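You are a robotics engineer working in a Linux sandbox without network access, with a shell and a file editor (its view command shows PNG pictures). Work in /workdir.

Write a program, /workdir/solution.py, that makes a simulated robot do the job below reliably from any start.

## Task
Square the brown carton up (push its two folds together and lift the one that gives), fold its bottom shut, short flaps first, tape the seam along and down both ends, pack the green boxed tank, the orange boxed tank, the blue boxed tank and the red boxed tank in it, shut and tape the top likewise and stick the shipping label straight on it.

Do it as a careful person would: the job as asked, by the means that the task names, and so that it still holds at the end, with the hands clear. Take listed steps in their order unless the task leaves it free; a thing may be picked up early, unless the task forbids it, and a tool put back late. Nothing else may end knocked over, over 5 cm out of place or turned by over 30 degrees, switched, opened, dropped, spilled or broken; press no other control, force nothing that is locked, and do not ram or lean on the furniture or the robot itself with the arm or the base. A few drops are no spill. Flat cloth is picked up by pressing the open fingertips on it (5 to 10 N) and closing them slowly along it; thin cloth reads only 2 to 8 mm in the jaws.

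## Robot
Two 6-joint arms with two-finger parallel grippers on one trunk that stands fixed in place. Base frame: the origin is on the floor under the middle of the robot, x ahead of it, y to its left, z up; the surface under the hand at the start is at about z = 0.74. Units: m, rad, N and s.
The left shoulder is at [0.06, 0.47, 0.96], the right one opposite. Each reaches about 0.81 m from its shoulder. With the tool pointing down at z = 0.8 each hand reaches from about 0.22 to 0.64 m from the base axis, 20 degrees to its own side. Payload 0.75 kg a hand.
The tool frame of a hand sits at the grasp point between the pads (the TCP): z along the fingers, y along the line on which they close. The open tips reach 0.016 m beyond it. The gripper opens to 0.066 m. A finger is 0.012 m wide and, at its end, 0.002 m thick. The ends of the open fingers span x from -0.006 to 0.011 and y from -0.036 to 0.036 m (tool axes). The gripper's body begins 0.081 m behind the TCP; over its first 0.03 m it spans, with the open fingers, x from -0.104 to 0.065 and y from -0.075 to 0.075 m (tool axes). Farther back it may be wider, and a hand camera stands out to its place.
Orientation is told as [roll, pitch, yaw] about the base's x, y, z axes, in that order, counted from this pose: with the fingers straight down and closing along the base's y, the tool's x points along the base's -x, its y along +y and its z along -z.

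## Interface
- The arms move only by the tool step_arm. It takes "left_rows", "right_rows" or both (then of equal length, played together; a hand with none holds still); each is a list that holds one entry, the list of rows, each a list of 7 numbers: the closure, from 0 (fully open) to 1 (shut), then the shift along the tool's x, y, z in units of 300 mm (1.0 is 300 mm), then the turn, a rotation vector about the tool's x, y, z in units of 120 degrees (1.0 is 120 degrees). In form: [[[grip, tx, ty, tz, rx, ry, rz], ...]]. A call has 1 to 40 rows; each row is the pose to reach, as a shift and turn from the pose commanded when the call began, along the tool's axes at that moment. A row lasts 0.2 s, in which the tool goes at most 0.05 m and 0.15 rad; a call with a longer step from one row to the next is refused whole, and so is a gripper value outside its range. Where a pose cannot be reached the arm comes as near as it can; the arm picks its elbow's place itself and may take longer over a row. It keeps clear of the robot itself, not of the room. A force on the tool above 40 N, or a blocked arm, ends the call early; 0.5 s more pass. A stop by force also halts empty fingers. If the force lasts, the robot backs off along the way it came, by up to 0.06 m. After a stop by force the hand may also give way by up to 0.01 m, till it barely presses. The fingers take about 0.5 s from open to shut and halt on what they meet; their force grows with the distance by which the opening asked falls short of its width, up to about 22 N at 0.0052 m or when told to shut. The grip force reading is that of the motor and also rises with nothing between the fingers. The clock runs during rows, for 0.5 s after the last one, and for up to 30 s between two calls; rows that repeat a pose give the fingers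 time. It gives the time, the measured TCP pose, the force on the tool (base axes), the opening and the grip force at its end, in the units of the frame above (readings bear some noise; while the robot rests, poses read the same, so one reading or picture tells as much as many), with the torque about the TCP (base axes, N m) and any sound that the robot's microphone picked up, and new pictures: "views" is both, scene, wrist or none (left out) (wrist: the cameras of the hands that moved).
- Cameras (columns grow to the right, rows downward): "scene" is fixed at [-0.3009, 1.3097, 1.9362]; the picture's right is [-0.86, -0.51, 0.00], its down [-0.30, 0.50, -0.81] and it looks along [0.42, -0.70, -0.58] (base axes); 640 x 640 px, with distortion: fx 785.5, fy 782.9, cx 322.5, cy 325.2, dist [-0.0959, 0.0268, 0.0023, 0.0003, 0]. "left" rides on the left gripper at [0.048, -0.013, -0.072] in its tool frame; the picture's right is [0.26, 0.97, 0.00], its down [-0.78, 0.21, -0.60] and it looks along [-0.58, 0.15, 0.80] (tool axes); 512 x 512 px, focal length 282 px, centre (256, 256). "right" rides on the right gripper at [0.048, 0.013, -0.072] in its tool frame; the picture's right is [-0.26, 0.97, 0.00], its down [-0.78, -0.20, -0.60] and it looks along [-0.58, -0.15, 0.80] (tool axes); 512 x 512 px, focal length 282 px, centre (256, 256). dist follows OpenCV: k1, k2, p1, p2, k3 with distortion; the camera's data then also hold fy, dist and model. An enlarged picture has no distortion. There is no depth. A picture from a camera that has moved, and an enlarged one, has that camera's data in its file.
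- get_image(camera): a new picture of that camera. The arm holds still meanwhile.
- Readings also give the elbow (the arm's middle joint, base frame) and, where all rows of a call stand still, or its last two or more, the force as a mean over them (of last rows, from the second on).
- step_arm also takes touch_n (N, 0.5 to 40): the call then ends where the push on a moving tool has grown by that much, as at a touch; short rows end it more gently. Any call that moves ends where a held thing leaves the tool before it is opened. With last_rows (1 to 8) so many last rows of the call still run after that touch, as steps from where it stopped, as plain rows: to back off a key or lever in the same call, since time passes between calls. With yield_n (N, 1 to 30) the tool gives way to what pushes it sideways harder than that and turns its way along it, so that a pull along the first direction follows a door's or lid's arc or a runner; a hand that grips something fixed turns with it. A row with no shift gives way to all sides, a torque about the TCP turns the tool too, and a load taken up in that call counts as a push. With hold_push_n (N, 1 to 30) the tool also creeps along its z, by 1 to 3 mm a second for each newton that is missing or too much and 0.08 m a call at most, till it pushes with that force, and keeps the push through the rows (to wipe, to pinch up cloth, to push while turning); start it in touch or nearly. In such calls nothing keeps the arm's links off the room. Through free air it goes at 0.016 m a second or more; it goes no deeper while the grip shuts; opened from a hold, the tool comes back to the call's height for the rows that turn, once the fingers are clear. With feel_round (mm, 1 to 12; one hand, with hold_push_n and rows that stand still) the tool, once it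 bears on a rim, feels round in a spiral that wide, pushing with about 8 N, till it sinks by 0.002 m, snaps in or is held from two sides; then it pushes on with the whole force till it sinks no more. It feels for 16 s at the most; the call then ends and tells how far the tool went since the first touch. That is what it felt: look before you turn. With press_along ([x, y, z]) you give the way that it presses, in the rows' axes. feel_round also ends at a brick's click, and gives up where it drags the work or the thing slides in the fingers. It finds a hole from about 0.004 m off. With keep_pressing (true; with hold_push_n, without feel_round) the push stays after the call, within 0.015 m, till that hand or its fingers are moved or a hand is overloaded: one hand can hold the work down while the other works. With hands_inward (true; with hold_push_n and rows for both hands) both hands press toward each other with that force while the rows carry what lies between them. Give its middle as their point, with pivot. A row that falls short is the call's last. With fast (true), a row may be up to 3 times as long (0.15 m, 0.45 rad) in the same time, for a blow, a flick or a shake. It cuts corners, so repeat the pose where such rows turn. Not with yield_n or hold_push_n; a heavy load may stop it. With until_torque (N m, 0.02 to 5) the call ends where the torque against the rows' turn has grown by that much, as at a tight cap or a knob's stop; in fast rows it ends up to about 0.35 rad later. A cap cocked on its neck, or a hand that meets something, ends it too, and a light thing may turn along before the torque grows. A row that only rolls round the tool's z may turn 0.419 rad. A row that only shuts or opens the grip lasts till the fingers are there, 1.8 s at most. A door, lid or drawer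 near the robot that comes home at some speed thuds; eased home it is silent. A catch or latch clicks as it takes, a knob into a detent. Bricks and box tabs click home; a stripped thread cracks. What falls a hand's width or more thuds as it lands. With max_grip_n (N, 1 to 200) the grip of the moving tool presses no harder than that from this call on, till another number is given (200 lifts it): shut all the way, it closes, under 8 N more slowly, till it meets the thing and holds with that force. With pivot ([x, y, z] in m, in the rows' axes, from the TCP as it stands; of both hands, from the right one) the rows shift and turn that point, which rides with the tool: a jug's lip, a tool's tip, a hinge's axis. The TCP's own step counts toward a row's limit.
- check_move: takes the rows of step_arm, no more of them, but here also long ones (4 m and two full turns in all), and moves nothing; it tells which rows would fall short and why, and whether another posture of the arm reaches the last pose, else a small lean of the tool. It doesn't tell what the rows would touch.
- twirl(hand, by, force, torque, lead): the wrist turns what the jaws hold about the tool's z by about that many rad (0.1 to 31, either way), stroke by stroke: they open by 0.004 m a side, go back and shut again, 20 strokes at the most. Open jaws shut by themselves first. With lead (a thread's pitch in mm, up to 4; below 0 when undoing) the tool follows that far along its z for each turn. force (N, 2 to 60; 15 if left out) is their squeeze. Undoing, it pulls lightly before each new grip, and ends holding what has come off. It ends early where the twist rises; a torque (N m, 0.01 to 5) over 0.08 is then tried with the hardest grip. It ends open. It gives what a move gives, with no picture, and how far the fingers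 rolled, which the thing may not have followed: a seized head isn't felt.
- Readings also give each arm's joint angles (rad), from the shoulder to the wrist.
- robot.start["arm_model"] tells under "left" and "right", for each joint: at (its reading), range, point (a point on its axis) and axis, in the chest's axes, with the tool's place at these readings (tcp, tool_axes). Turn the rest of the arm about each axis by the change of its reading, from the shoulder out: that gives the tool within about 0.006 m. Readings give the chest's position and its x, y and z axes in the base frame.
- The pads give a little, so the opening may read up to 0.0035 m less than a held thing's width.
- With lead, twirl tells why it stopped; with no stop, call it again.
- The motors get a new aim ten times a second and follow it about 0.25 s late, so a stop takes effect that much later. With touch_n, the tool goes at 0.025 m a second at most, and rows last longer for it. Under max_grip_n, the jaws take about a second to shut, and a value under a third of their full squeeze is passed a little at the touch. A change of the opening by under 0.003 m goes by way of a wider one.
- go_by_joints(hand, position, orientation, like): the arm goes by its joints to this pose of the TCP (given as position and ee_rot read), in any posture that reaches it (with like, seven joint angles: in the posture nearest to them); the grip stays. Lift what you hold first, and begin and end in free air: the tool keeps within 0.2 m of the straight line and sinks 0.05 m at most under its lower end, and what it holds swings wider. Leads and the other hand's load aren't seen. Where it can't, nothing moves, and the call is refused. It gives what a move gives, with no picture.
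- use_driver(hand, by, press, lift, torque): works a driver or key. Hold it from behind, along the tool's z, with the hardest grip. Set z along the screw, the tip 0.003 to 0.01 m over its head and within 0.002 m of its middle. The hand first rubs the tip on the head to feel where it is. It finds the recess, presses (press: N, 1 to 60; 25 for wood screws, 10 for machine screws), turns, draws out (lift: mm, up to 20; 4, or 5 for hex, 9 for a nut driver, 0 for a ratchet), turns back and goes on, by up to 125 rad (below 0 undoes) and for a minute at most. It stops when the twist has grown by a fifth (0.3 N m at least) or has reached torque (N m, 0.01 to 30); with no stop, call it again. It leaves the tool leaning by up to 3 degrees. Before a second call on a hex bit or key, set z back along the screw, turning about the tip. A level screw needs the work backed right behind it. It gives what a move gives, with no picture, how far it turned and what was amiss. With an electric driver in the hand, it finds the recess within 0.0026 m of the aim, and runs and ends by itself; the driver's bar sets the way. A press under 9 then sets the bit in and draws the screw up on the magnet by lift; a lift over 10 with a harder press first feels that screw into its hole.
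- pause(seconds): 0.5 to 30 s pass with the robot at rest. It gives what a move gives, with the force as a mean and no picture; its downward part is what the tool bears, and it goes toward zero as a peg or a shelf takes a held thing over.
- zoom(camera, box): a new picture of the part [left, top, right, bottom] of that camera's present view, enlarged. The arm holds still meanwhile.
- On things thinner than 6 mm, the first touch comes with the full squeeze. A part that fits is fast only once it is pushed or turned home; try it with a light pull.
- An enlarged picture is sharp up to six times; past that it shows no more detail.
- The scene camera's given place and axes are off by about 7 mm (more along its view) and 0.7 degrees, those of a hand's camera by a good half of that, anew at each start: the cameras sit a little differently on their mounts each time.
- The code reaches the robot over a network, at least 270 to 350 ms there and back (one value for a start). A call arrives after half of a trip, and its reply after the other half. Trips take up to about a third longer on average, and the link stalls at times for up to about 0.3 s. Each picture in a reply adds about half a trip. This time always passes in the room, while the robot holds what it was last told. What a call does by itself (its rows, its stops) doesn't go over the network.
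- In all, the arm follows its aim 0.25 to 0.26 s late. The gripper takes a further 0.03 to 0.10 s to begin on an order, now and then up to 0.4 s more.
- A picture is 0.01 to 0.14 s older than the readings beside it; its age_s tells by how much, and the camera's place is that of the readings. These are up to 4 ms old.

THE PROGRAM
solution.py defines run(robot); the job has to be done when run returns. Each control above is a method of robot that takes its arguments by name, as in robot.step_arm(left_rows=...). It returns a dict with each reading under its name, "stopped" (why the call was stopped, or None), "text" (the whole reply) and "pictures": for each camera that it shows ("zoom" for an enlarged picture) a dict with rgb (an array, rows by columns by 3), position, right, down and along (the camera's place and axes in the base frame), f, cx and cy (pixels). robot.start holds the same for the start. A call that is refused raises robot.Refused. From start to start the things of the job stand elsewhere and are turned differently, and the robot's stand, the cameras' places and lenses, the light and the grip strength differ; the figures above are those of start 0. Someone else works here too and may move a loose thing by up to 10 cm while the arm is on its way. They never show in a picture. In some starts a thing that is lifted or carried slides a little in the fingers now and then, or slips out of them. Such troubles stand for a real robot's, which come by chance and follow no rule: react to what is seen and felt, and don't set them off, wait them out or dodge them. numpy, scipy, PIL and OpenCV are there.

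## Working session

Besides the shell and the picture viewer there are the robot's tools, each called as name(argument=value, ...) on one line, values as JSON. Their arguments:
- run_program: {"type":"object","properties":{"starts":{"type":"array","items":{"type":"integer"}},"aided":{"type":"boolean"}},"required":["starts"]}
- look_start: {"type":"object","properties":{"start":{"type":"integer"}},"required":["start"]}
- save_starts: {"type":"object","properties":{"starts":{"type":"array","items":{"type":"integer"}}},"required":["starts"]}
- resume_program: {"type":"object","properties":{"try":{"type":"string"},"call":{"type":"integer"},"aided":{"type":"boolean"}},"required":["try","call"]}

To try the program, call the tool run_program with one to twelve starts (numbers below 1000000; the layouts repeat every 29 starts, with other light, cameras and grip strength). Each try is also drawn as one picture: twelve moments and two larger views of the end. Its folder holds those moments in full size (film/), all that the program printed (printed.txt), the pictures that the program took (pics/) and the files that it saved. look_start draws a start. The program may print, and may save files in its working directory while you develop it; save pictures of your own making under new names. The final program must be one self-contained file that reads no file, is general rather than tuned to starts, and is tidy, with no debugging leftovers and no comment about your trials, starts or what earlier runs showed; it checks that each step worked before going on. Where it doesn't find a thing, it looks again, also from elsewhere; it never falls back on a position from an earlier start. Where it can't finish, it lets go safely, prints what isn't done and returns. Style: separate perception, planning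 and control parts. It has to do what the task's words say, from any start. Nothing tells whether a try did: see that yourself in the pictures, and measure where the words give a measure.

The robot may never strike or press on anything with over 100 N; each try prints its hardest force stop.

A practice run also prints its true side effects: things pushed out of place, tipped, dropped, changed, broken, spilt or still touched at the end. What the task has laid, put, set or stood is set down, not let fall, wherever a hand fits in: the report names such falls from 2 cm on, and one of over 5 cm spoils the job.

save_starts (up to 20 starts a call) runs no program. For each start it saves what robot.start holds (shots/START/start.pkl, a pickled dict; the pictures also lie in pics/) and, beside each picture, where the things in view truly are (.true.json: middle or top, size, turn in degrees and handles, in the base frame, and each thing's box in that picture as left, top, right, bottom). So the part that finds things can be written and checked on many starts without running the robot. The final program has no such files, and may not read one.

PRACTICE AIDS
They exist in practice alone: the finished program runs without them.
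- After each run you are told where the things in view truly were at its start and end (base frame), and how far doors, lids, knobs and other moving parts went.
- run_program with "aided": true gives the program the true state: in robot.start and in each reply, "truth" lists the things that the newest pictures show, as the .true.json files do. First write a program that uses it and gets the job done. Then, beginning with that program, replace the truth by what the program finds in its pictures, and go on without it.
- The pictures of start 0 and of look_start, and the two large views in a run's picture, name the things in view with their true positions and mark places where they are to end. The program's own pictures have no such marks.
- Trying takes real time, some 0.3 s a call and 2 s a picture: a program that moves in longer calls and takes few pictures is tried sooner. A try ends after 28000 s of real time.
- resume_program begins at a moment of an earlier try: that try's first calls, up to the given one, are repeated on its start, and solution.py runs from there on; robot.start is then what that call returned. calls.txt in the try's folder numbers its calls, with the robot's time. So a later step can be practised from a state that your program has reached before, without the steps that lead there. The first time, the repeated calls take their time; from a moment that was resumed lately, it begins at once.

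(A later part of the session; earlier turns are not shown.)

```bash
cd /workdir && wc -l src/*.py && cat src/6_control.py
```

```text
   210 src/1_geometry.py
   104 src/2_things.py
   316 src/3_perception.py
   132 src/4_travel.py
   323 src/5_plans.py
   315 src/6_control.py
   670 src/7_job.py
  2070 total


# ======================================================================
# Control: the arms
# ======================================================================

STIFFNESS = np.array([62, 240, 210, 78, 37, 12.0])               # N m / rad
SAG_STIFFNESS = np.array([43, 380, 330, 60, 150, 30])            # the same, against the arm's own weight
FRICTION_PLAY = np.array([0.003, 0.011, 0.009, 0.001, 0.0, 0.003])  # rad by which friction holds a joint back
TORQUE_NOISE = np.array([0.25, 2.5, 1.8, 0.1, 0.06, 0.04])       # N m that friction may hide
LINK_MASSES = ((1, 0.79, (0.02, 0, 0.2)), (2, 0.73, (0, 0, 0.186)), (5, 0.72, (-0.008, 0, 0.1)))
PAD_GIVE = 0.0005                                                # m / N by which a held tool gives in the jaws
STRAY = np.array([0.008, 0.012, 0.025])                          # m by which a stroke is corrected at most
ROW_TIME, ROW_SHIFT, ROW_TURN, ROW_JOINT, CALL_ROWS = 0.2, 0.0495, 0.148, 0.3, 40


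class Trouble(Exception):
    """A step can't be done."""


def joint_torques(frames, point, force, last=5):
    """Joint torques caused by a force at a point of link `last`."""
    torques = np.zeros(6)
    for j in range(last + 1):
        torques[j] = np.cross(point - frames[j][:3, 3], force) @ (frames[j][:3, :3] @ JOINT_AXIS[j])
    return torques


class Arm:
    """One arm: what it reads, where it truly is, and what to command to get it somewhere."""

    def __init__(self, hand, reply):
        self.hand = hand
        self.zero = np.zeros(6)             # true minus read joint angles
        self.mount = CAMERA_MOUNT[hand]
        self.gain = np.ones(3)              # undoes the colour cast of its camera
        self.play = FRICTION_PLAY.copy()
        self.side = np.zeros(6)             # the way each joint moved last
        self.trim = np.zeros(6)             # learnt correction of the command
        self.push = np.zeros(3)             # force that the tool is to exert
        self.opening = FULL_OPENING
        self.carry(None)
        self.read(reply)
        self.aim = self.q.copy()
        self.command = forward(hand, self.reading)
        self.unsure = True                  # the commanded pose is only an estimate

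    def read(self, reply):
        self.reading = joints_from_reading(self.hand, reply[self.hand + "_joint angles"])
        self.width = reply[self.hand + "_width"]

    def recalibrate(self, zero, mount):
        self.aim, self.zero, self.mount = self.aim + zero - self.zero, zero, mount

    def carry(self, name, grip=np.eye(4)):
        """Note what the hand holds; `grip` is the tool's pose in that thing's frame."""
        spheres, mass, centre, point = LOADS[name]
        self.held, self.grip = name, grip
        self.load, self.point = (mass, apply(inverse(grip), centre)), apply(inverse(grip), point)
        self.cargo = np.c_[apply(inverse(grip), spheres[:, :3]), spheres[:, 3]]

    @property
    def q(self):
        return self.reading + self.zero

    @property
    def tool(self):
        return forward(self.hand, self.q)

    @property
    def goal(self):
        return forward(self.hand, self.aim)

    @property
    def tip(self):
        return apply(self.tool, TIP)

    @property
    def has_lost_load(self):
        return self.load[0] > 0 and self.width < 0.012

    def spheres(self, qs, laden=True):
        return arm_spheres(self.hand, qs, np.vstack([hand_spheres(self.hand, self.width), *[self.cargo] * laden]))

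    def lead(self, q, push):
        """By how much the commanded angles have to lead for the joints to bear the weights and a push."""
        frames = link_frames(self.hand, q)
        own = sum(joint_torques(frames, apply(frames[link], centre), -9.81 * mass * EZ, link)
                  for link, mass, centre in LINK_MASSES)
        outer = joint_torques(frames, apply(frames[-1], self.load[1]), 9.81 * self.load[0] * EZ)
        outer += joint_torques(frames, apply(frames[-1], self.point), push)
        return outer / STIFFNESS - own / SAG_STIFFNESS

    def command_for(self, q, side, push):
        return forward(self.hand, q - self.zero + self.lead(q, push) + side * self.play + self.trim)

    def pressing(self, directions):
        """The force (N) that the joints' give shows along the z axis of `directions`, and the give there (m / N).

        Little force is expected along the x axis.
        """
        frames = link_frames(self.hand, self.q)
        given = nearest_posture(self.hand, self.command, self.reading)[0] - self.reading - self.lead(self.q, 0 * EZ)
        levers = np.array([joint_torques(frames, apply(frames[-1], self.point), way) for way in directions.T])
        weighed = levers / TORQUE_NOISE ** 2
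        force = np.linalg.solve(weighed @ levers.T + np.diag([1, 0.01, 0.01]), weighed @ (given * STIFFNESS))
        return force[2], levers[2] ** 2 @ (1 / STIFFNESS)

    def rows_for(self, tools, push):
        """(joint aim, friction side, command) for each wanted tool pose."""
        q, side, rows = self.aim, self.side, []
        for tool in tools:
            after, spare = nearest_posture(self.hand, tool, q)
            if spare < -0.004 or joint_room(after) < 0:
                raise Trouble(f"the {self.hand} hand can't reach where it has to go")
            side = np.clip(side + (after - q) / 0.002, -1, 1)
            q = after
            rows.append((q, side, self.command_for(q, side, push)))
        return rows

    def encode(self, commands):
        """The robot's rows for a list of commanded poses."""
        closure = float(1 - self.opening / FULL_OPENING)
        return [[closure, *(offset_of(inverse(self.command) @ command) / np.repeat([0.3, 120 * DEG], 3)).tolist()] for command in commands]

    def arrive(self, aim, side, command):
        """Note a reached row; with the wrist nearly straight the robot may have chosen its other posture."""
        self.aim, self.side, self.command = nearest_posture(self.hand, forward(self.hand, aim), self.q)[0], side, command

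    def cut_short(self, why):
        """Take over the commanded pose that the robot has set after a call that ended early."""
        self.command = self.command_for(self.q, np.zeros(6), self.push / 2) if "left the tool" in why else forward(self.hand, self.reading)
        self.aim, self.unsure = self.q, True


class Rig:
    """Both arms and the cameras."""

    def __init__(self, robot):
        self.robot = robot
        self.arms = {hand: Arm(hand, robot.start) for hand in HANDS}

    def __getitem__(self, hand):
        return self.arms[hand]

    def take(self, reply):
        for arm in self.arms.values():
            arm.read(reply)
        return reply

    def wait(self, seconds):
        self.take(self.robot.pause(seconds=seconds))

    def beside(self, hand, laden=True):
        """The spheres that cover the other arm."""
        other = self[OTHER[hand]]
        centres, radii = other.spheres([other.q], laden)
        return centres[0], radii

    def picture(self, hand):
        return Picture(self.robot.get_image(camera=hand)["pictures"][hand], self[hand], self.beside(hand, laden=False))

    def set_jaws(self, **openings):
        if any(self[hand].opening != width for hand, width in openings.items()):
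            self.move({}, opening=openings)

    def jump(self, hand, tool, like=None):
        """Go by the joints; afterwards the commanded pose is known exactly."""
        arm = self[hand]
        q = postures(hand, tool)[0][0] if like is None else nearest_posture(hand, tool, like)[0]
        arm.trim, arm.push = np.zeros(6), np.zeros(3)
        side = np.clip(arm.side + (q - arm.aim) / 0.002, -1, 1)
        command = arm.command_for(q, side, arm.push)
        self.take(self.robot.go_by_joints(hand=hand, position=command[:3, 3].tolist(),
                                          orientation=rotation_to_reading(command[:3, :3]),
                                          like=joints_to_reading(hand, q)))
        arm.aim, arm.side, arm.command, arm.unsure = q, side, command, False

    def sync(self, *hands):
        """In free air, make sure of the commanded poses."""
        for arm in map(self.arms.get, hands):
            if arm.unsure:
                self.jump(arm.hand, arm.goal, like=arm.aim)

    def travel(self, hand, tool, blocks, **options):
        """Take a hand to a pose round the blocks and the other arm."""
        self.sync(hand)
        arm, beside = self[hand], self.beside(hand)
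        both, spare = postures(hand, tool)
        corners = None if spare < -0.004 else plan_travel(arm.aim, both[0], lambda qs: gaps_to(*arm.spheres(qs), blocks, beside))
        if corners is None:
            raise Trouble(f"there is no free way for the {hand} hand")
        arm.trim = np.zeros(6)
        self.move({hand: joint_path(hand, corners)}, **{"speed": 0.24, "spin": 0.72, "push": {hand: 0 * EZ}, **options})

    def move(self, paths, speed=0.2, spin=0.65, opening=None, push=None, rest=0, **options):
        """Lead the hands through their lists of tool poses, in step."""
        paths = {hand: [path] if isinstance(path, np.ndarray) else list(path) for hand, path in paths.items()}
        for hand, width in (opening or {}).items():
            self[hand].opening = width
            paths.setdefault(hand, [self[hand].goal] * max(map(len, paths.values()), default=1))
        tools = sample_paths({hand: [self[hand].goal] + path for hand, path in paths.items()}, speed, spin)
        rows = {}
        for hand, path in tools.items():
            arm = self[hand]
            wanted = np.asarray((push or {}).get(hand, arm.push), float)
            rows[hand] = arm.rows_for(path, wanted)
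            rows[hand] += rows[hand][-1:] * rest
            arm.push = wanted
        self.play(rows, options)

    def split(self, rows):
        """Cut rows that are longer than the robot takes."""
        out = {hand: [] for hand in rows}
        last = {hand: (self[hand].aim, None, self[hand].command) for hand in rows}
        for step in zip(*rows.values()):
            step = dict(zip(rows, step))
            gaps = np.array([(*apart(last[hand][2], row[2]), np.abs(row[0] - last[hand][0]).max()) for hand, row in step.items()])
            parts = int((gaps / [ROW_SHIFT, ROW_TURN, ROW_JOINT]).max()) + 1
            for hand, (q, side, command) in step.items():
                before, _, commanded = last[hand]
                out[hand] += [(before + share * (q - before), side, blend(commanded, command, share))
                              for share in np.linspace(0, 1, parts + 1)[1:]]
            last = step
        return out

    def play(self, rows, options):
        """Send rows, call by call; they go on after a stop for a slip if the hands still have their loads."""
        while any(rows.values()):
            rows = self.split(rows)
            part = {hand: all_rows[:CALL_ROWS] for hand, all_rows in rows.items()}
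            arguments = {hand + "_rows": [self[hand].encode([row[2] for row in some])] for hand, some in part.items()}
            reply = self.take(self.robot.step_arm(**arguments, **options))
            stopped, done = reply["stopped"], CALL_ROWS
            for hand, some in part.items():
                if stopped or "out of reach" in reply["text"]:
                    self[hand].cut_short(stopped or "")
                else:
                    self[hand].arrive(*some[-1])
            if "out of reach" in reply["text"]:
                raise Trouble("a hand can't reach where it has to go")
            if any(arm.has_lost_load for arm in self.arms.values()):
                raise Trouble("a hand has lost what it held")
            if stopped and "left the tool" in stopped:
                done = int(re.search(r"row (\d+)|$", stopped).group(1) or CALL_ROWS)
            elif stopped:
                raise Trouble(stopped)
            rows = {hand: all_rows[done:] or all_rows[-1:] * bool(stopped) for hand, all_rows in rows.items()}

    def push(self, forces, rest=2):
        self.move({hand: self[hand].goal for hand in forces}, push=forces, rest=rest)

    def shift(self, offsets, **options):
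        self.move({hand: shifted(self[hand].goal, offset) for hand, offset in offsets.items()}, **options)

    def squeeze(self, force, rows, rise=0.0):
        """Let the robot itself press both hands toward each other, while the left one's aim rises. True if it was overloaded."""
        arguments = {}
        for hand, arm in self.arms.items():
            commands = [shifted(arm.command, (hand == "left") * share * rise * EZ) for share in np.linspace(0, 1, rows)]
            arguments[hand + "_rows"] = [arm.encode(commands)]
            arm.command, arm.unsure = commands[-1], True
        stopped = self.take(self.robot.step_arm(**arguments, hold_push_n=force, hands_inward=True))["stopped"]
        if stopped:
            for arm in self.arms.values():
                arm.cut_short(stopped)
        return bool(stopped)

    def stroke(self, hand, tools, directions, force, run_out=()):
        """Lead the working point over a surface, pressing along the z axis of `directions`, and on over its edge.

        A stretch at whose end it pressed too little or had strayed is gone over again.
        """
        arm, offset = self[hand], np.zeros(3)

        def go(path):
            self.move({hand: [shifted(tool, directions @ offset) for tool in path]}, speed=0.04, push={hand: force * directions[:, 2]})

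        for stretch in zip(tools[:1] + tools, tools):
            for attempt in range(7):
                go(stretch if attempt else stretch[1:])
                felt, give = arm.pressing(directions)
                miss = (apply(stretch[1], arm.point) - apply(arm.tool, arm.point)) @ directions
                offset = np.clip(offset + 0.6 * np.r_[miss[:2], (force - felt) * (give + PAD_GIVE)], -STRAY, STRAY)
                if felt > 0.4 * force + 1.6 and (attempt > 1 or np.abs(miss[:2]).max() < 0.008):
                    break
            else:
                raise Trouble("the roller doesn't bear on the carton")
        if run_out:
            go(run_out)

    def settle(self, *hands, within=0.0012, tries=3):
        """In free air, bring the hands onto their goals by the readings."""
        for _ in range(tries):
            off = [hand for hand in hands if apart(self[hand].tool, self[hand].goal)[0] > within]
            if not off:
                return
            for arm in map(self.arms.get, off):
                short = arm.aim - arm.q
                arm.trim = arm.trim + short
                arm.side = np.where(np.abs(short) > 0.002, np.sign(short), arm.side)
            self.move({hand: self[hand].goal for hand in off})


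def sample_paths(paths, speed, spin):
    """One pose a row for each hand, at an even pace along paths with equally many corners."""
    times = [0.0]
    for k in range(1, len(next(iter(paths.values())))):
        gaps = np.array([apart(path[k - 1], path[k]) for path in paths.values()])
        times.append(times[-1] + (gaps / [speed, spin]).max() + 1e-6)
    count = int(np.ceil(times[-1] / ROW_TIME))
    places = np.interp(np.linspace(0, times[-1], count + 1)[1:], times, np.arange(len(times)))
    legs = np.minimum(places.astype(int), len(times) - 2)
    return {hand: [blend(path[k], path[k + 1], place - k) for k, place in zip(legs, places)]
            for hand, path in paths.items()}
```

```bash
cd /workdir && sed -n 1,420p src/7_job.py
```

```text
# ======================================================================
# Control: the steps of the job
# ======================================================================

SURVEY_VIEWS = np.array([(120, 45, 0.38, -100), (-10, 40, 0.37, 0), (10, 40, 0.4, -150), (40, 40, 0.4, -130),
                         (55, 40, 0.4, 90), (100, 40, 0.36, 90)])
NO_PUSH = {hand: np.zeros(3) for hand in HANDS}
LONG_FLAPS, SHORT_FLAPS = np.array([0, 2]), np.array([1, 3])      # the upper ones, the left hand's first


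class Bench:
    """The robot with what it knows of the things on the table, and its ways of looking for them."""

    def __init__(self, robot):
        self.rig = Rig(robot)
        self.edge = 0.24                    # where the table begins
        self.flaps = np.zeros(8)            # the angles (degrees) at which the carton's flaps are expected
        self.places = {}
        self.gun_home = self.gun_dip = None  # where the tape gun belongs, and how it is gripped
        self.obstacles = {"unknown": [block((0.2, -0.6, TABLE), (0.8, 0.55, TABLE + 0.06))]}

    @property
    def work_spot(self):
        return work_spot(self.edge, self.places["gun"])

    def note(self, name, frame, extents=None):
        self.places[name] = frame
        self.obstacles[name] = [block(*extent, frame) for extent in extents or EXTENTS[name]]

    def note_carton(self, frame, parts):
        corners = np.vstack([part for _, part in parts])
        self.note("carton", frame, [(corners.min(axis=0), corners.max(axis=0))])

    def note_standing_carton(self, frame, form=None):
        form = np.r_[0, self.flaps * DEG] if form is None else form
        self.note_carton(frame, carton_parts(np.r_[form[0], np.maximum(form[1:], 0)]))
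        self.obstacles["flaps"] = [block_of(apply(frame, corners))
                                   for (_, corners), angle in zip(carton_parts(form)[1::3], self.flaps) if angle <= 0]

    def blocks(self, *without):
        return furniture(self.edge) + [one for name, own in self.obstacles.items() if name not in without for one in own]

    def travel(self, tools, *without, **options):
        for hand, tool in tools.items():
            self.rig.travel(hand, tool, self.blocks(*without), **options)

    def park(self, *hands):
        self.travel({hand: PARKED[hand] for hand in hands})

    def look(self, hands, target, dip, distance, aside=0, azimuth=None, spin=0):
        """Pictures of a target; each hand looks from its own side, or so many degrees aside of that."""
        there = []
        for hand in hands:
            away = np.subtract(target, SHOULDER[hand])
            wish = (np.arctan2(away[1], away[0]) / DEG + aside if azimuth is None else azimuth, dip, distance, spin)
            tool = vantage(hand, np.array(target), np.array(wish), self.blocks(), self.rig.beside(hand))
            if tool is not None:
                self.travel({hand: tool}, rest=1)
                there.append(hand)
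        return [self.rig.picture(hand) for hand in there]

    def find(self, name, model, hands, dip, distance, middle=np.zeros(3), **options):
        """Look for a thing round its last known place, from one side after another."""
        near, pictures = self.places[name], []
        for aside, further in ((0, 0), (30, 0.06), (-30, 0.06), (0, 0.14)):
            pictures = pictures[-2:] + self.look(hands, apply(near, middle), dip, distance + further, aside)
            seen = locate(model, near, pictures, radius=0.13 + further, **options)
            if seen.good:
                return seen
        raise Trouble(f"the {name} {'tank ' * (name in TANK_PAINTS)}isn't to be seen")

    def find_lying_carton(self, angle):
        seen = self.find("carton", lying_parts, HANDS, 45, 0.4, np.array([0, -0.08, 0.02]), form=[angle * DEG], unsure=[0.2])
        self.note_carton(seen.frame, lying_parts(seen.form))
        return seen.frame, seen.form[0] / DEG

    def find_carton(self, hands=HANDS):
        unsure = np.r_[0.1, np.repeat([0.15, 0.03], 4) * (self.flaps < 90)]
        seen = self.find("carton", carton_parts, hands, 38, 0.42, form=np.r_[0, self.flaps * DEG], unsure=unsure)
        self.note_standing_carton(seen.frame, seen.form)
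        return seen

    def seam_is_taped(self):
        carton = self.places["carton"]
        pictures = (self.look(["left"], apply(carton, (0, 0.08, 0.04)), 40, 0.28, azimuth=-55)
                    + self.look(["right"], apply(carton, (0, -0.1, 0.03)), 35, 0.26, azimuth=100, spin=90))
        carton = locate(carton_parts, carton, pictures, form=np.r_[0, self.flaps * DEG], unsure=np.r_[0.1, np.zeros(8)], radius=0.03).frame
        return untaped_spots(shifted(carton, OUTSIDE[2] * EZ), pictures) == 0

    def survey(self):
        """Calibrate the arms on the flat carton and find all things."""
        rig, middle, pictures = self.rig, np.array([0.44, -0.06, TABLE]), []
        self.park("right")
        for hand, side in SIDE.items():
            own = [picture for azimuth, dip, distance, spin in SURVEY_VIEWS
                   for picture in self.look([hand], middle, dip, distance, azimuth=-side * azimuth, spin=-side * spin)]
            rig[hand].gain = colour_gain([picture.raw for picture in own])
            pictures += own
            self.park(hand)
        calibrate(rig.arms, pictures, {}, [40])
        flat = next(search(flat_parts(()), pose(middle + 0.06 * EY), 0.18, 0.5, pictures))
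        flat = calibrate(rig.arms, pictures, {"carton": (flat_parts(()), flat)}, [40, 18])[0]["carton"]
        things = {"carton": (flat_parts(()), flat)}
        areas = {"left": pose((0.46, flat[1, 3] + 0.29, TABLE + TANK[2] / 2)), "right": pose((0.53, flat[1, 3] - 0.4, TABLE + GUN_HEIGHT))}
        wide = {hand: [picture for aside in (-25, 25) for picture in self.look([hand], area[:3, 3], 55, 0.38, aside)]
                for hand, area in areas.items()}
        wanted = [(paint, tank_parts(paint), "left", areas["left"], {"swing": 1.47}) for paint in TANK_PAINTS]
        wanted += [("gun", gun_parts, "right", areas["right"], {}),
                   ("label", label_parts, "right", pose((0.6, -0.48, TABLE + LABEL_HEIGHT)), {"context": feeder_parts})]
        for name, model, hand, near, options in wanted:
            self.places[name], seen = near, locate(model, near, wide[hand], radius=0.2, **options)
            seen = seen if seen.good else self.find(name, model, [hand], 55, 0.36, **options)
            things[name] = model(())[::2], seen.frame
        frames, agreeing = calibrate(rig.arms, pictures + wide["left"] + wide["right"], things, [10, 6])
        if min(agreeing.values()) < 7:
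            raise Trouble("the arms can't be calibrated on what the cameras show")
        self.edge, self.obstacles = table_edge(pictures), {}
        self.note_carton(frames.pop("carton"), flat_parts(()))
        for name, frame in frames.items():
            self.note(name, frame)


def let_go(bench):
    """Back both hands off and put down what they hold; what has slipped out is expected below the hand."""
    rig = bench.rig
    for arm in rig.arms.values():
        if arm.has_lost_load:
            bench.note(arm.held, level(arm.tool @ inverse(arm.grip), bench.places[arm.held][2, 3]))
            arm.carry(None)
    for hand, arm in rig.arms.items():
        for offset in (0.05 * EZ - 0.02 * arm.goal[:3, 2], 0.04 * unit(SHOULDER[hand] + 0.5 * EZ - arm.tip)):
            with suppress(Trouble):
                rig.shift({hand: offset}, speed=0.05, push=NO_PUSH)
                break
    if rig["right"].held == "gun":
        put_gun_back(bench)
    if rig["left"].held:
        set_tank_down(bench, bench.places[rig["left"].held])
    rig["right"].carry(None)
    rig.set_jaws(left=FULL_OPENING, right=FULL_OPENING)


@contextmanager
def recovering(bench):
    """If there is trouble, free the hands for another try."""
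    try:
        yield
    except Trouble as trouble:
        print(f"Setback: {trouble}.")
        let_go(bench)


def slide_flat_carton(bench, angle):
    """Press the lying carton flat and drag it to where there is room at both of its folds."""
    rig, start = bench.rig, bench.places["carton"]
    end = roomy_place(start, bench.edge, bench.blocks("carton")[1:])
    if angle < 8 and np.all(np.less(apart(start, end), (0.008, 0.04))):
        return
    ys, tops = (0.07, -0.2), np.array([0.007, 0.009])
    bench.travel(on_flat(start, ys, tops + 0.03 + SHORT * sin(angle)))
    rig.move(on_flat(start, ys, tops), speed=0.03)
    rig.push({hand: -5 * EZ for hand in HANDS})
    rig.move(paths([on_flat(blend(start, end, share), ys, tops) for share in (0.5, 1)]), speed=0.04, spin=0.2)
    rig.move(on_flat(end, ys, tops + 0.04), speed=0.06, push=NO_PUSH)
    bench.note_carton(end, flat_parts(()))


def folds_held(rig, frame):
    """Whether the flat carton is still between the fingertips."""
    return (rig["left"].tip - rig["right"].tip) @ frame[:3, 1] > LONG + SHORT - 0.004


def push_folds(bench, frame, force):
    """Push the two folds together till the right one gives. Returns the tips' heights on the table, or None if one slid off."""
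    rig, ys, closed = bench.rig, AT_FOLDS, (0.135, -0.276)
    bench.travel(on_flat(frame, (0.1, -0.27), (0.05, 0.05)))
    rig.move(paths([on_flat(frame, y, (z, z)) for y, z in (((0.1, -0.27), 0.016), (ys, 0.014), (ys, 0.006))]), speed=0.05)
    rig.settle(*HANDS)
    rig.move(on_flat(frame, ys, (0, 0)), speed=0.01, push={hand: -5 * EZ for hand in HANDS})
    heights = np.clip([rig[hand].tip[2] - TABLE for hand in HANDS], -0.004, 0.003)
    rig.move(on_flat(frame, ys, heights + (0.0005, 0.0015)), push=NO_PUSH)
    rig.move(on_flat(frame, closed, heights + (0.0005, 0.0015)), speed=0.03)
    rig.push(inward(frame[:3, 1], 8), rest=0)
    rig.move(on_flat(frame, closed, heights + (0.0005, 0.019)), speed=0.03)
    for stage in ((16, 5, 0.002), (22, 5, 0.002), (force, 12, 0), (7, 14, -0.004)):
        if folds_held(rig, frame) and rig.squeeze(*stage):
            frame = between_tips(frame, rig["left"].tip, rig["right"].tip)
            rig.move(paths([on_flat(frame, (0.135, y), heights + (0.0005, z))
                            for y, z in ((-0.303, 0.019), (-0.303, 0.008), (-0.28, 0.008))]), speed=0.03, push=NO_PUSH)
            rig.push(inward(frame[:3, 1], 8))
            break
    return heights if folds_held(rig, frame) else None


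def lift_fold(bench, frame, force):
    """Make a fold give, raise it and let it sink to where it stays."""
    rig, along, heights = bench.rig, frame[:3, 1], push_folds(bench, frame, force)
    frame = between_tips(frame, rig["left"].tip, rig["right"].tip)
    if heights is not None:
        rig.move(paths([lifting_fold(frame, heights, angle) for angle in (11, 15, 20, 25)]), speed=0.06, push=inward(along, 9))
        frames = [shifted(frame, -0.004 * k * along) for k in range(1, 6)]
        rig.move(paths([lifting_fold(frame, heights, angle) for frame, angle in zip(frames, range(35, 76, 10))]),
                 speed=0.06, push=inward(along, 2))
        frame = frames[-1]
        rig.move(paths([lifting_fold(frame, heights, angle, 0.004) for angle in range(67, 26, -10)]
                       + [lifting_fold(frame, heights, 27, 0.025)]), speed=0.08, push=NO_PUSH)
    rig.shift({"left": 0.06 * EZ + 0.005 * along, "right": 0.04 * EZ}, push=NO_PUSH)
    bench.note_carton(frame, lying_parts([22 * DEG]))


def stand_up(bench, frame, angle):
    """Take the opened carton by its folds, stand it on its top flaps and bend it past square so that it stays square."""
    rig, along = bench.rig, frame[:3, 1]
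    loose = lying_cradles(frame, angle + 3, (0.006, 0.02))
    bench.travel({hand: shifted(tool, 0.045 * EZ) for hand, tool in loose.items()})
    rig.move({hand: shifted(tool, 0.01 * EZ) for hand, tool in loose.items()})
    rig.move(loose, speed=0.02)
    rig.move(lying_cradles(frame, angle + 10), speed=0.04, push=inward(along, 4))
    for opened, dip, *gaps in ((50, 50, 0.066, 0.06), (68, 25, 0.05, 0.04), (76, 15, 0.04, 0.04), (84, 15, 0.052, 0.052), (92, 15, 0.066, 0.066)):
        rig.move(rocked_cradles(frame, opened, dip, gaps), speed=0.08, spin=0.5, opening=dict(zip(HANDS, gaps)), push=inward(along, 3))
    start, place = frame @ pose((0, -0.08, 0)), (np.clip(bench.edge + 0.12, 0.39, 0.45), -0.05)
    end = pose((*place, TABLE), start[:3, :3])
    rolling = ((94, 5, 0.2), (98, 30, 0.22), (104, 60, 0.22), (109, 85, 0.175), (111, 90, 0.15), (113, 90, 0.131))
    rig.move(paths([rolled_cradles(shifted(blend(start, end, roll / 90), height * EZ), opened, roll) for opened, roll, height in rolling]),
             speed=0.1, spin=0.6, push=inward(along, 4))
    middle = spot((*place, 92), TABLE + 0.13)
    rig.move(paths([rolled_cradles(blend(shifted(end, 0.131 * EZ), middle, share), 113 + 17 * share, 90) for share in (0.5, 1)]),
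             speed=0.05, push=inward(middle[:3, 1], 4))
    rig.move(paths([rolled_cradles(spot((*place, azimuth), TABLE + 0.13), opened, 90, back)
                    for opened, azimuth, back in ((115, 98, 0), (100, 102, 0), (90, 102, 0), (90, 102, 0.045))]), speed=0.04, push=NO_PUSH)
    bench.note_standing_carton(spot((*place, 70), TABLE + LONG_HINGE + FLAP))


def shift_carton(bench, seen, place):
    """Slide the standing carton between the fingertips to a place, or half the way if it has far to turn."""
    rig, start, end = bench.rig, seen.frame, spot(place, seen.frame[2, 3])
    end = blend(start, end, 1 if apart(start, end)[1] < 48 * DEG else 0.5)
    holds = plan_shift(start, end, bench.blocks("carton", "flaps"), bench.obstacles["flaps"])
    force = 8 if bench.flaps[4:].any() else 6       # walls with open flaps at both ends are weaker

    def go(share, push, speed=0.08, **where):
        frame = blend(start, end, share)
        rig.move({hand: on_wall(frame, hold, **where) for hand, hold in holds.items()}, speed=speed, spin=0.4,
                 push=inward(frame[:3, :3] @ heading(holds["left"][0] * DEG), push))

    rig.set_jaws(left=FULL_OPENING, right=FULL_OPENING)
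    bench.travel({hand: on_wall(start, hold, 0.02) for hand, hold in holds.items()})
    go(0, 0, 0.04)
    go(0, force)
    for share in np.linspace(0, 1, 2 + int(apart(start, end)[1] / 0.3))[1:]:
        go(share, force, rise=0.002)
    go(1, force, rise=-0.002)
    go(1, 0, 0.05, out=0.02)
    bench.note_standing_carton(end, seen.form)


def bring_carton(bench, place):
    """Have the carton stand at a place; returns its sighting there."""
    for _ in range(6):
        seen = bench.find_carton()
        if np.all(np.less(apart(seen.frame, spot(place, seen.frame[2, 3])), (0.012, 5 * DEG))):
            return seen
        shift_carton(bench, seen, place)
    raise Trouble("the carton doesn't stay where it is put")


def square_up(bench):
    clear_work_area(bench)
    angle = 0
    for force in (26, 26, 28, 30, 30):
        with recovering(bench):
            slide_flat_carton(bench, angle)
            lift_fold(bench, bench.find_lying_carton(2)[0], force)
        frame, angle = bench.find_lying_carton(20)
        if angle > 13:
            with recovering(bench):
                stand_up(bench, frame, angle)
                if abs(bench.find_carton().form[0]) < 12 * DEG:
                    return
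            bench.places["carton"] = frame
            angle = bench.find_lying_carton(25)[1]
    raise Trouble("the carton can't be squared up")


def crease_short_flaps(bench):
    """Bend the upper short flaps in past level, so that they stay nearly flat."""
    rig, rim = bench.rig, shifted(bench.places["carton"], SHORT_HINGE * EZ)
    rig.set_jaws(left=FULL_OPENING, right=0 if faces_away(rim) else FULL_OPENING)
    bench.travel(on_short_flaps(rim, 0, 0.028))
    rig.move(paths([on_short_flaps(rim, *step) for step in ((0, 0.008), (20, 0.002), (45, 0))]), speed=0.05)
    rig.move(paths([on_short_flaps(rim, angle) for angle in (65, 85, 105, 126)]), speed=0.05, push={hand: -4 * EZ for hand in HANDS})
    rig.wait(7)
    rig.move(paths([on_short_flaps(rim, *step) for step in ((100, 0), (70, 0), (60, 0.01), (60, 0.07))]), speed=0.08, push=NO_PUSH)
    rig.set_jaws(right=FULL_OPENING)
    bench.flaps[SHORT_FLAPS] = 75


def fold_long_flaps(bench):
    """Fold the upper long flaps over the short ones, which the right hand holds down till the first one covers them."""
    rig, seen = bench.rig, bring_carton(bench, bench.work_spot)
    rim = shifted(seen.frame, SHORT_HINGE * EZ)
    angles = np.clip(seen.form[1 + LONG_FLAPS] / DEG - 2, bench.flaps[LONG_FLAPS], 20)
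    left_way, right_way = (onto_long_edge(hand, rim, angle) for hand, angle in zip(HANDS, angles))
    rig.set_jaws(left=0)
    bench.travel({"right": over_seam(rim, 0, 0.11), "left": left_way[0]})
    rig.move({"right": over_seam(rim, 0, 0.01)}, speed=0.08)
    rig.move({"right": over_seam(rim, -0.003, -0.034)}, speed=0.03, push={"right": -3 * EZ})
    rig.move({"left": left_way[1:]}, speed=0.04)
    rig.move({"left": [on_long_edge("left", rim, angle) for angle in (31, 43)]}, speed=0.04, push={"left": -4 * EZ})
    rig.move({"right": [over_seam(rim, *step) for step in ((-0.008, -0.015), (-0.015, 0.01), (-0.025, 0.06, 75), (-0.04, 0.12, 70))]},
             speed=0.06, push={"right": 0 * EZ})
    rig.move({"left": [on_long_edge("left", rim, angle) for angle in (50, 60, 75, 90)]}, speed=0.05, opening={"right": 0})
    bench.travel({"right": right_way[0]})
    rig.move({"left": [on_long_edge("left", rim, angle) for angle in (75, 60, 45)]
              + [on_long_edge("left", rim, 45, 0.01), on_long_face(rim, 45, 0.02)]}, speed=0.08, push={"left": 0 * EZ})
    rig.move({"left": [on_long_face(rim, angle) for angle in (45, 60, 75, 91)]}, speed=0.06, push={"left": -4 * EZ})
    rig.push({"left": -10 * EZ})
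    rig.move({"right": right_way[1:]}, speed=0.04)
    rig.move({"right": [on_long_edge("right", rim, angle) for angle in (31, 43, 50, 60, 75, 90)]}, speed=0.045, push={"right": -4 * EZ})
    rig.wait(6)
    heights = [rig[hand].tip[2] - rim[2, 3] for hand in HANDS]
    rig.move({"right": [on_long_edge("right", rim, angle) for angle in (75, 60, 45)] + [on_long_edge("right", rim, 45, 0.04)]},
             speed=0.08, push={"right": 0 * EZ})
    rig.move({"left": [on_long_face(rim, angle) for angle in (75, 60, 45)] + [on_long_face(rim, 45, 0.03)]}, speed=0.08, push={"left": 0 * EZ})
    rig.set_jaws(left=FULL_OPENING, right=FULL_OPENING)
    if not all(-0.008 < height < 0.025 for height in heights):
        raise Trouble("the flaps don't go down")
    bench.flaps[LONG_FLAPS] = 50


def take_gun(bench):
    """Grip the tape gun by its handle and raise it."""
    rig, expected = bench.rig, bench.places["gun"]
    rig.set_jaws(right=0.055)
    for _ in range(4):
        lying = bench.find("gun", gun_parts, ["right"], 62, 0.24, swing=1.2).frame
        bench.note("gun", lying)
        bench.gun_dip, way = plan_gun_grasp(lying)
        bench.travel({"right": way[0]}, rest=1)
        seen = locate(gun_parts, lying, [rig.picture("right")])
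        if not seen.good or apart(seen.frame, lying)[0] < 0.012:
            break
        bench.note("gun", seen.frame)
    if bench.gun_home is None:
        bench.gun_home = blend(expected, lying, 0.5)
    rig.move({"right": way[1]}, speed=0.06)
    rig.settle("right")
    rig.set_jaws(right=0)
    if abs(rig["right"].width - 0.022) > 0.004:
        rig.set_jaws(right=0.055)
        raise Trouble("the jaws have missed the tape gun's handle")
    rig["right"].carry("gun", gun_grip(bench.gun_dip))
    del bench.obstacles["gun"]
    rig.move({"right": way[2:]}, speed=0.1, spin=0.5)


def put_gun_back(bench):
    rig, way = bench.rig, plan_gun_grasp(bench.gun_home, [bench.gun_dip])[1][::-1]
    bench.park("left")
    bench.travel({"right": way[0]})
    rig.move({"right": way[:-1]}, speed=0.08, spin=0.5)
    rig["right"].carry(None)
    rig.move({"right": way[-2]})
    rig.set_jaws(right=0.045)
    rig.move({"right": way[-1]})
    bench.note("gun", bench.gun_home)
    rig.set_jaws(right=FULL_OPENING)


def seen_grip(bench, top, grip):
    """The gun sags in the jaws as it is raised: show it to the left camera, and return the grip as it is."""
    rig = bench.rig
    bench.travel({"right": gun_on(top, -0.17, 0.07, 110) @ grip})
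    neck = rig["right"].tool @ inverse(grip) @ pose(GUN_NECK)
    for aside in (0, 15, -15):
        pictures = bench.look(["left"], apply(top, (0, -0.17, 0.08)), 25, 0.26, azimuth=yaw_of(top) / DEG - 90 + aside)
        seen = fit(held_gun_parts, neck, np.zeros(0), [0.006, 0.0005, 0.002, 0.01, 0.03, 0.004], pictures, (20, 14, 9, 5, 3, 2))
        if seen.support > 0.45 and seen.count > 30:
            return pose(GUN_NECK) @ inverse(seen.frame) @ rig["right"].tool
    raise Trouble("the tape gun isn't to be seen in the hand")


def run_tape(bench, top):
    """Roll tape up the far end, along the seam and down the near end, and cut it."""
    rig, planned, (across, ahead, _) = bench.rig, bench.rig["right"].grip, top[:3, :3].T
    grip = seen_grip(bench, top, planned)
    end, height = OUTSIDE[1] + ROLLER_RADIUS - 0.004, ROLLER_RADIUS - 0.002

    def tools(steps):
        return [within_reach(shifted(gun_on(top, *step), 0.003 * across), grip, np.sign(step[0])) for step in steps]

    def lead(*steps):
        rig.move({"right": tools(steps)}, speed=0.05, push=NO_PUSH)

    def roll(way, force, steps, run_out=()):
        rig.stroke("right", tools(steps), axes(way, x=across), force, tools(run_out))

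    bench.travel({"left": holding_down(top, -0.003, 0.075, 0.07)})
    lead((-0.185, 0.02, 130), (-0.17, -0.055, 143))
    rig.move({"left": holding_down(top, -0.003, 0.075, 0.025)}, speed=0.05)
    rig.move({"left": holding_down(top, -0.002, 0.075, 0)}, speed=0.03, opening={"left": 0.04}, push={"left": -14 * EZ})
    roll(ahead, 4.3, [(-end, z, 143) for z in (-0.055, -0.04, -0.023, -0.006)], [(-end, 0.002, 143)])
    lead((-end - 0.004, 0.015, 135), (-0.128, 0.022, 115), (-0.11, 0.018, 85))
    roll(-EZ, 6, [(y, height, 79) for y in (-0.109, -0.085, -0.055, -0.025)])
    rig.move({"left": holding_down(top, 0, 0.075, 0.04)}, speed=0.05, push=NO_PUSH, opening={"left": FULL_OPENING})
    bench.travel({"left": holding_down(top, 0.062, 0.025, 0.025, 50, -160)}, "carton")
    rig.move({"left": holding_down(top, 0.062, 0.025, 0, 50, -160)}, speed=0.03, push={"left": -12 * EZ})
    grip = blend(grip, planned, 0.3)
    roll(-EZ, 6, [(y, height, handle) for y, handle in ((-0.02, 79), (0.01, 78), (0.04, 77), (0.068, 73), (0.092, 66))],
         [(0.108, height, 58), (0.118, height, 50)])
    lead((0.132, 0.016, 40), (end + 0.009, 0.01, 28), (end + 0.01, -0.012, 20))
    roll(-ahead, 4.3, [(end, z, np.interp(top[2, 3] + z, (0.79, 0.83), (27, 20))) for z in (-0.012, -0.025, -0.04, -0.053)])
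    lead((end + 0.004, -0.055, 45), (end + 0.006, -0.055, 60), (end + 0.014, -0.055, 80))
    lead((0.2, -0.055, 60), (0.24, -0.055, 60))
    rig.move({"left": holding_down(top, 0.08, 0.03, 0.03, 50, -160)}, speed=0.1, push=NO_PUSH)


def tape_seam(bench):
```

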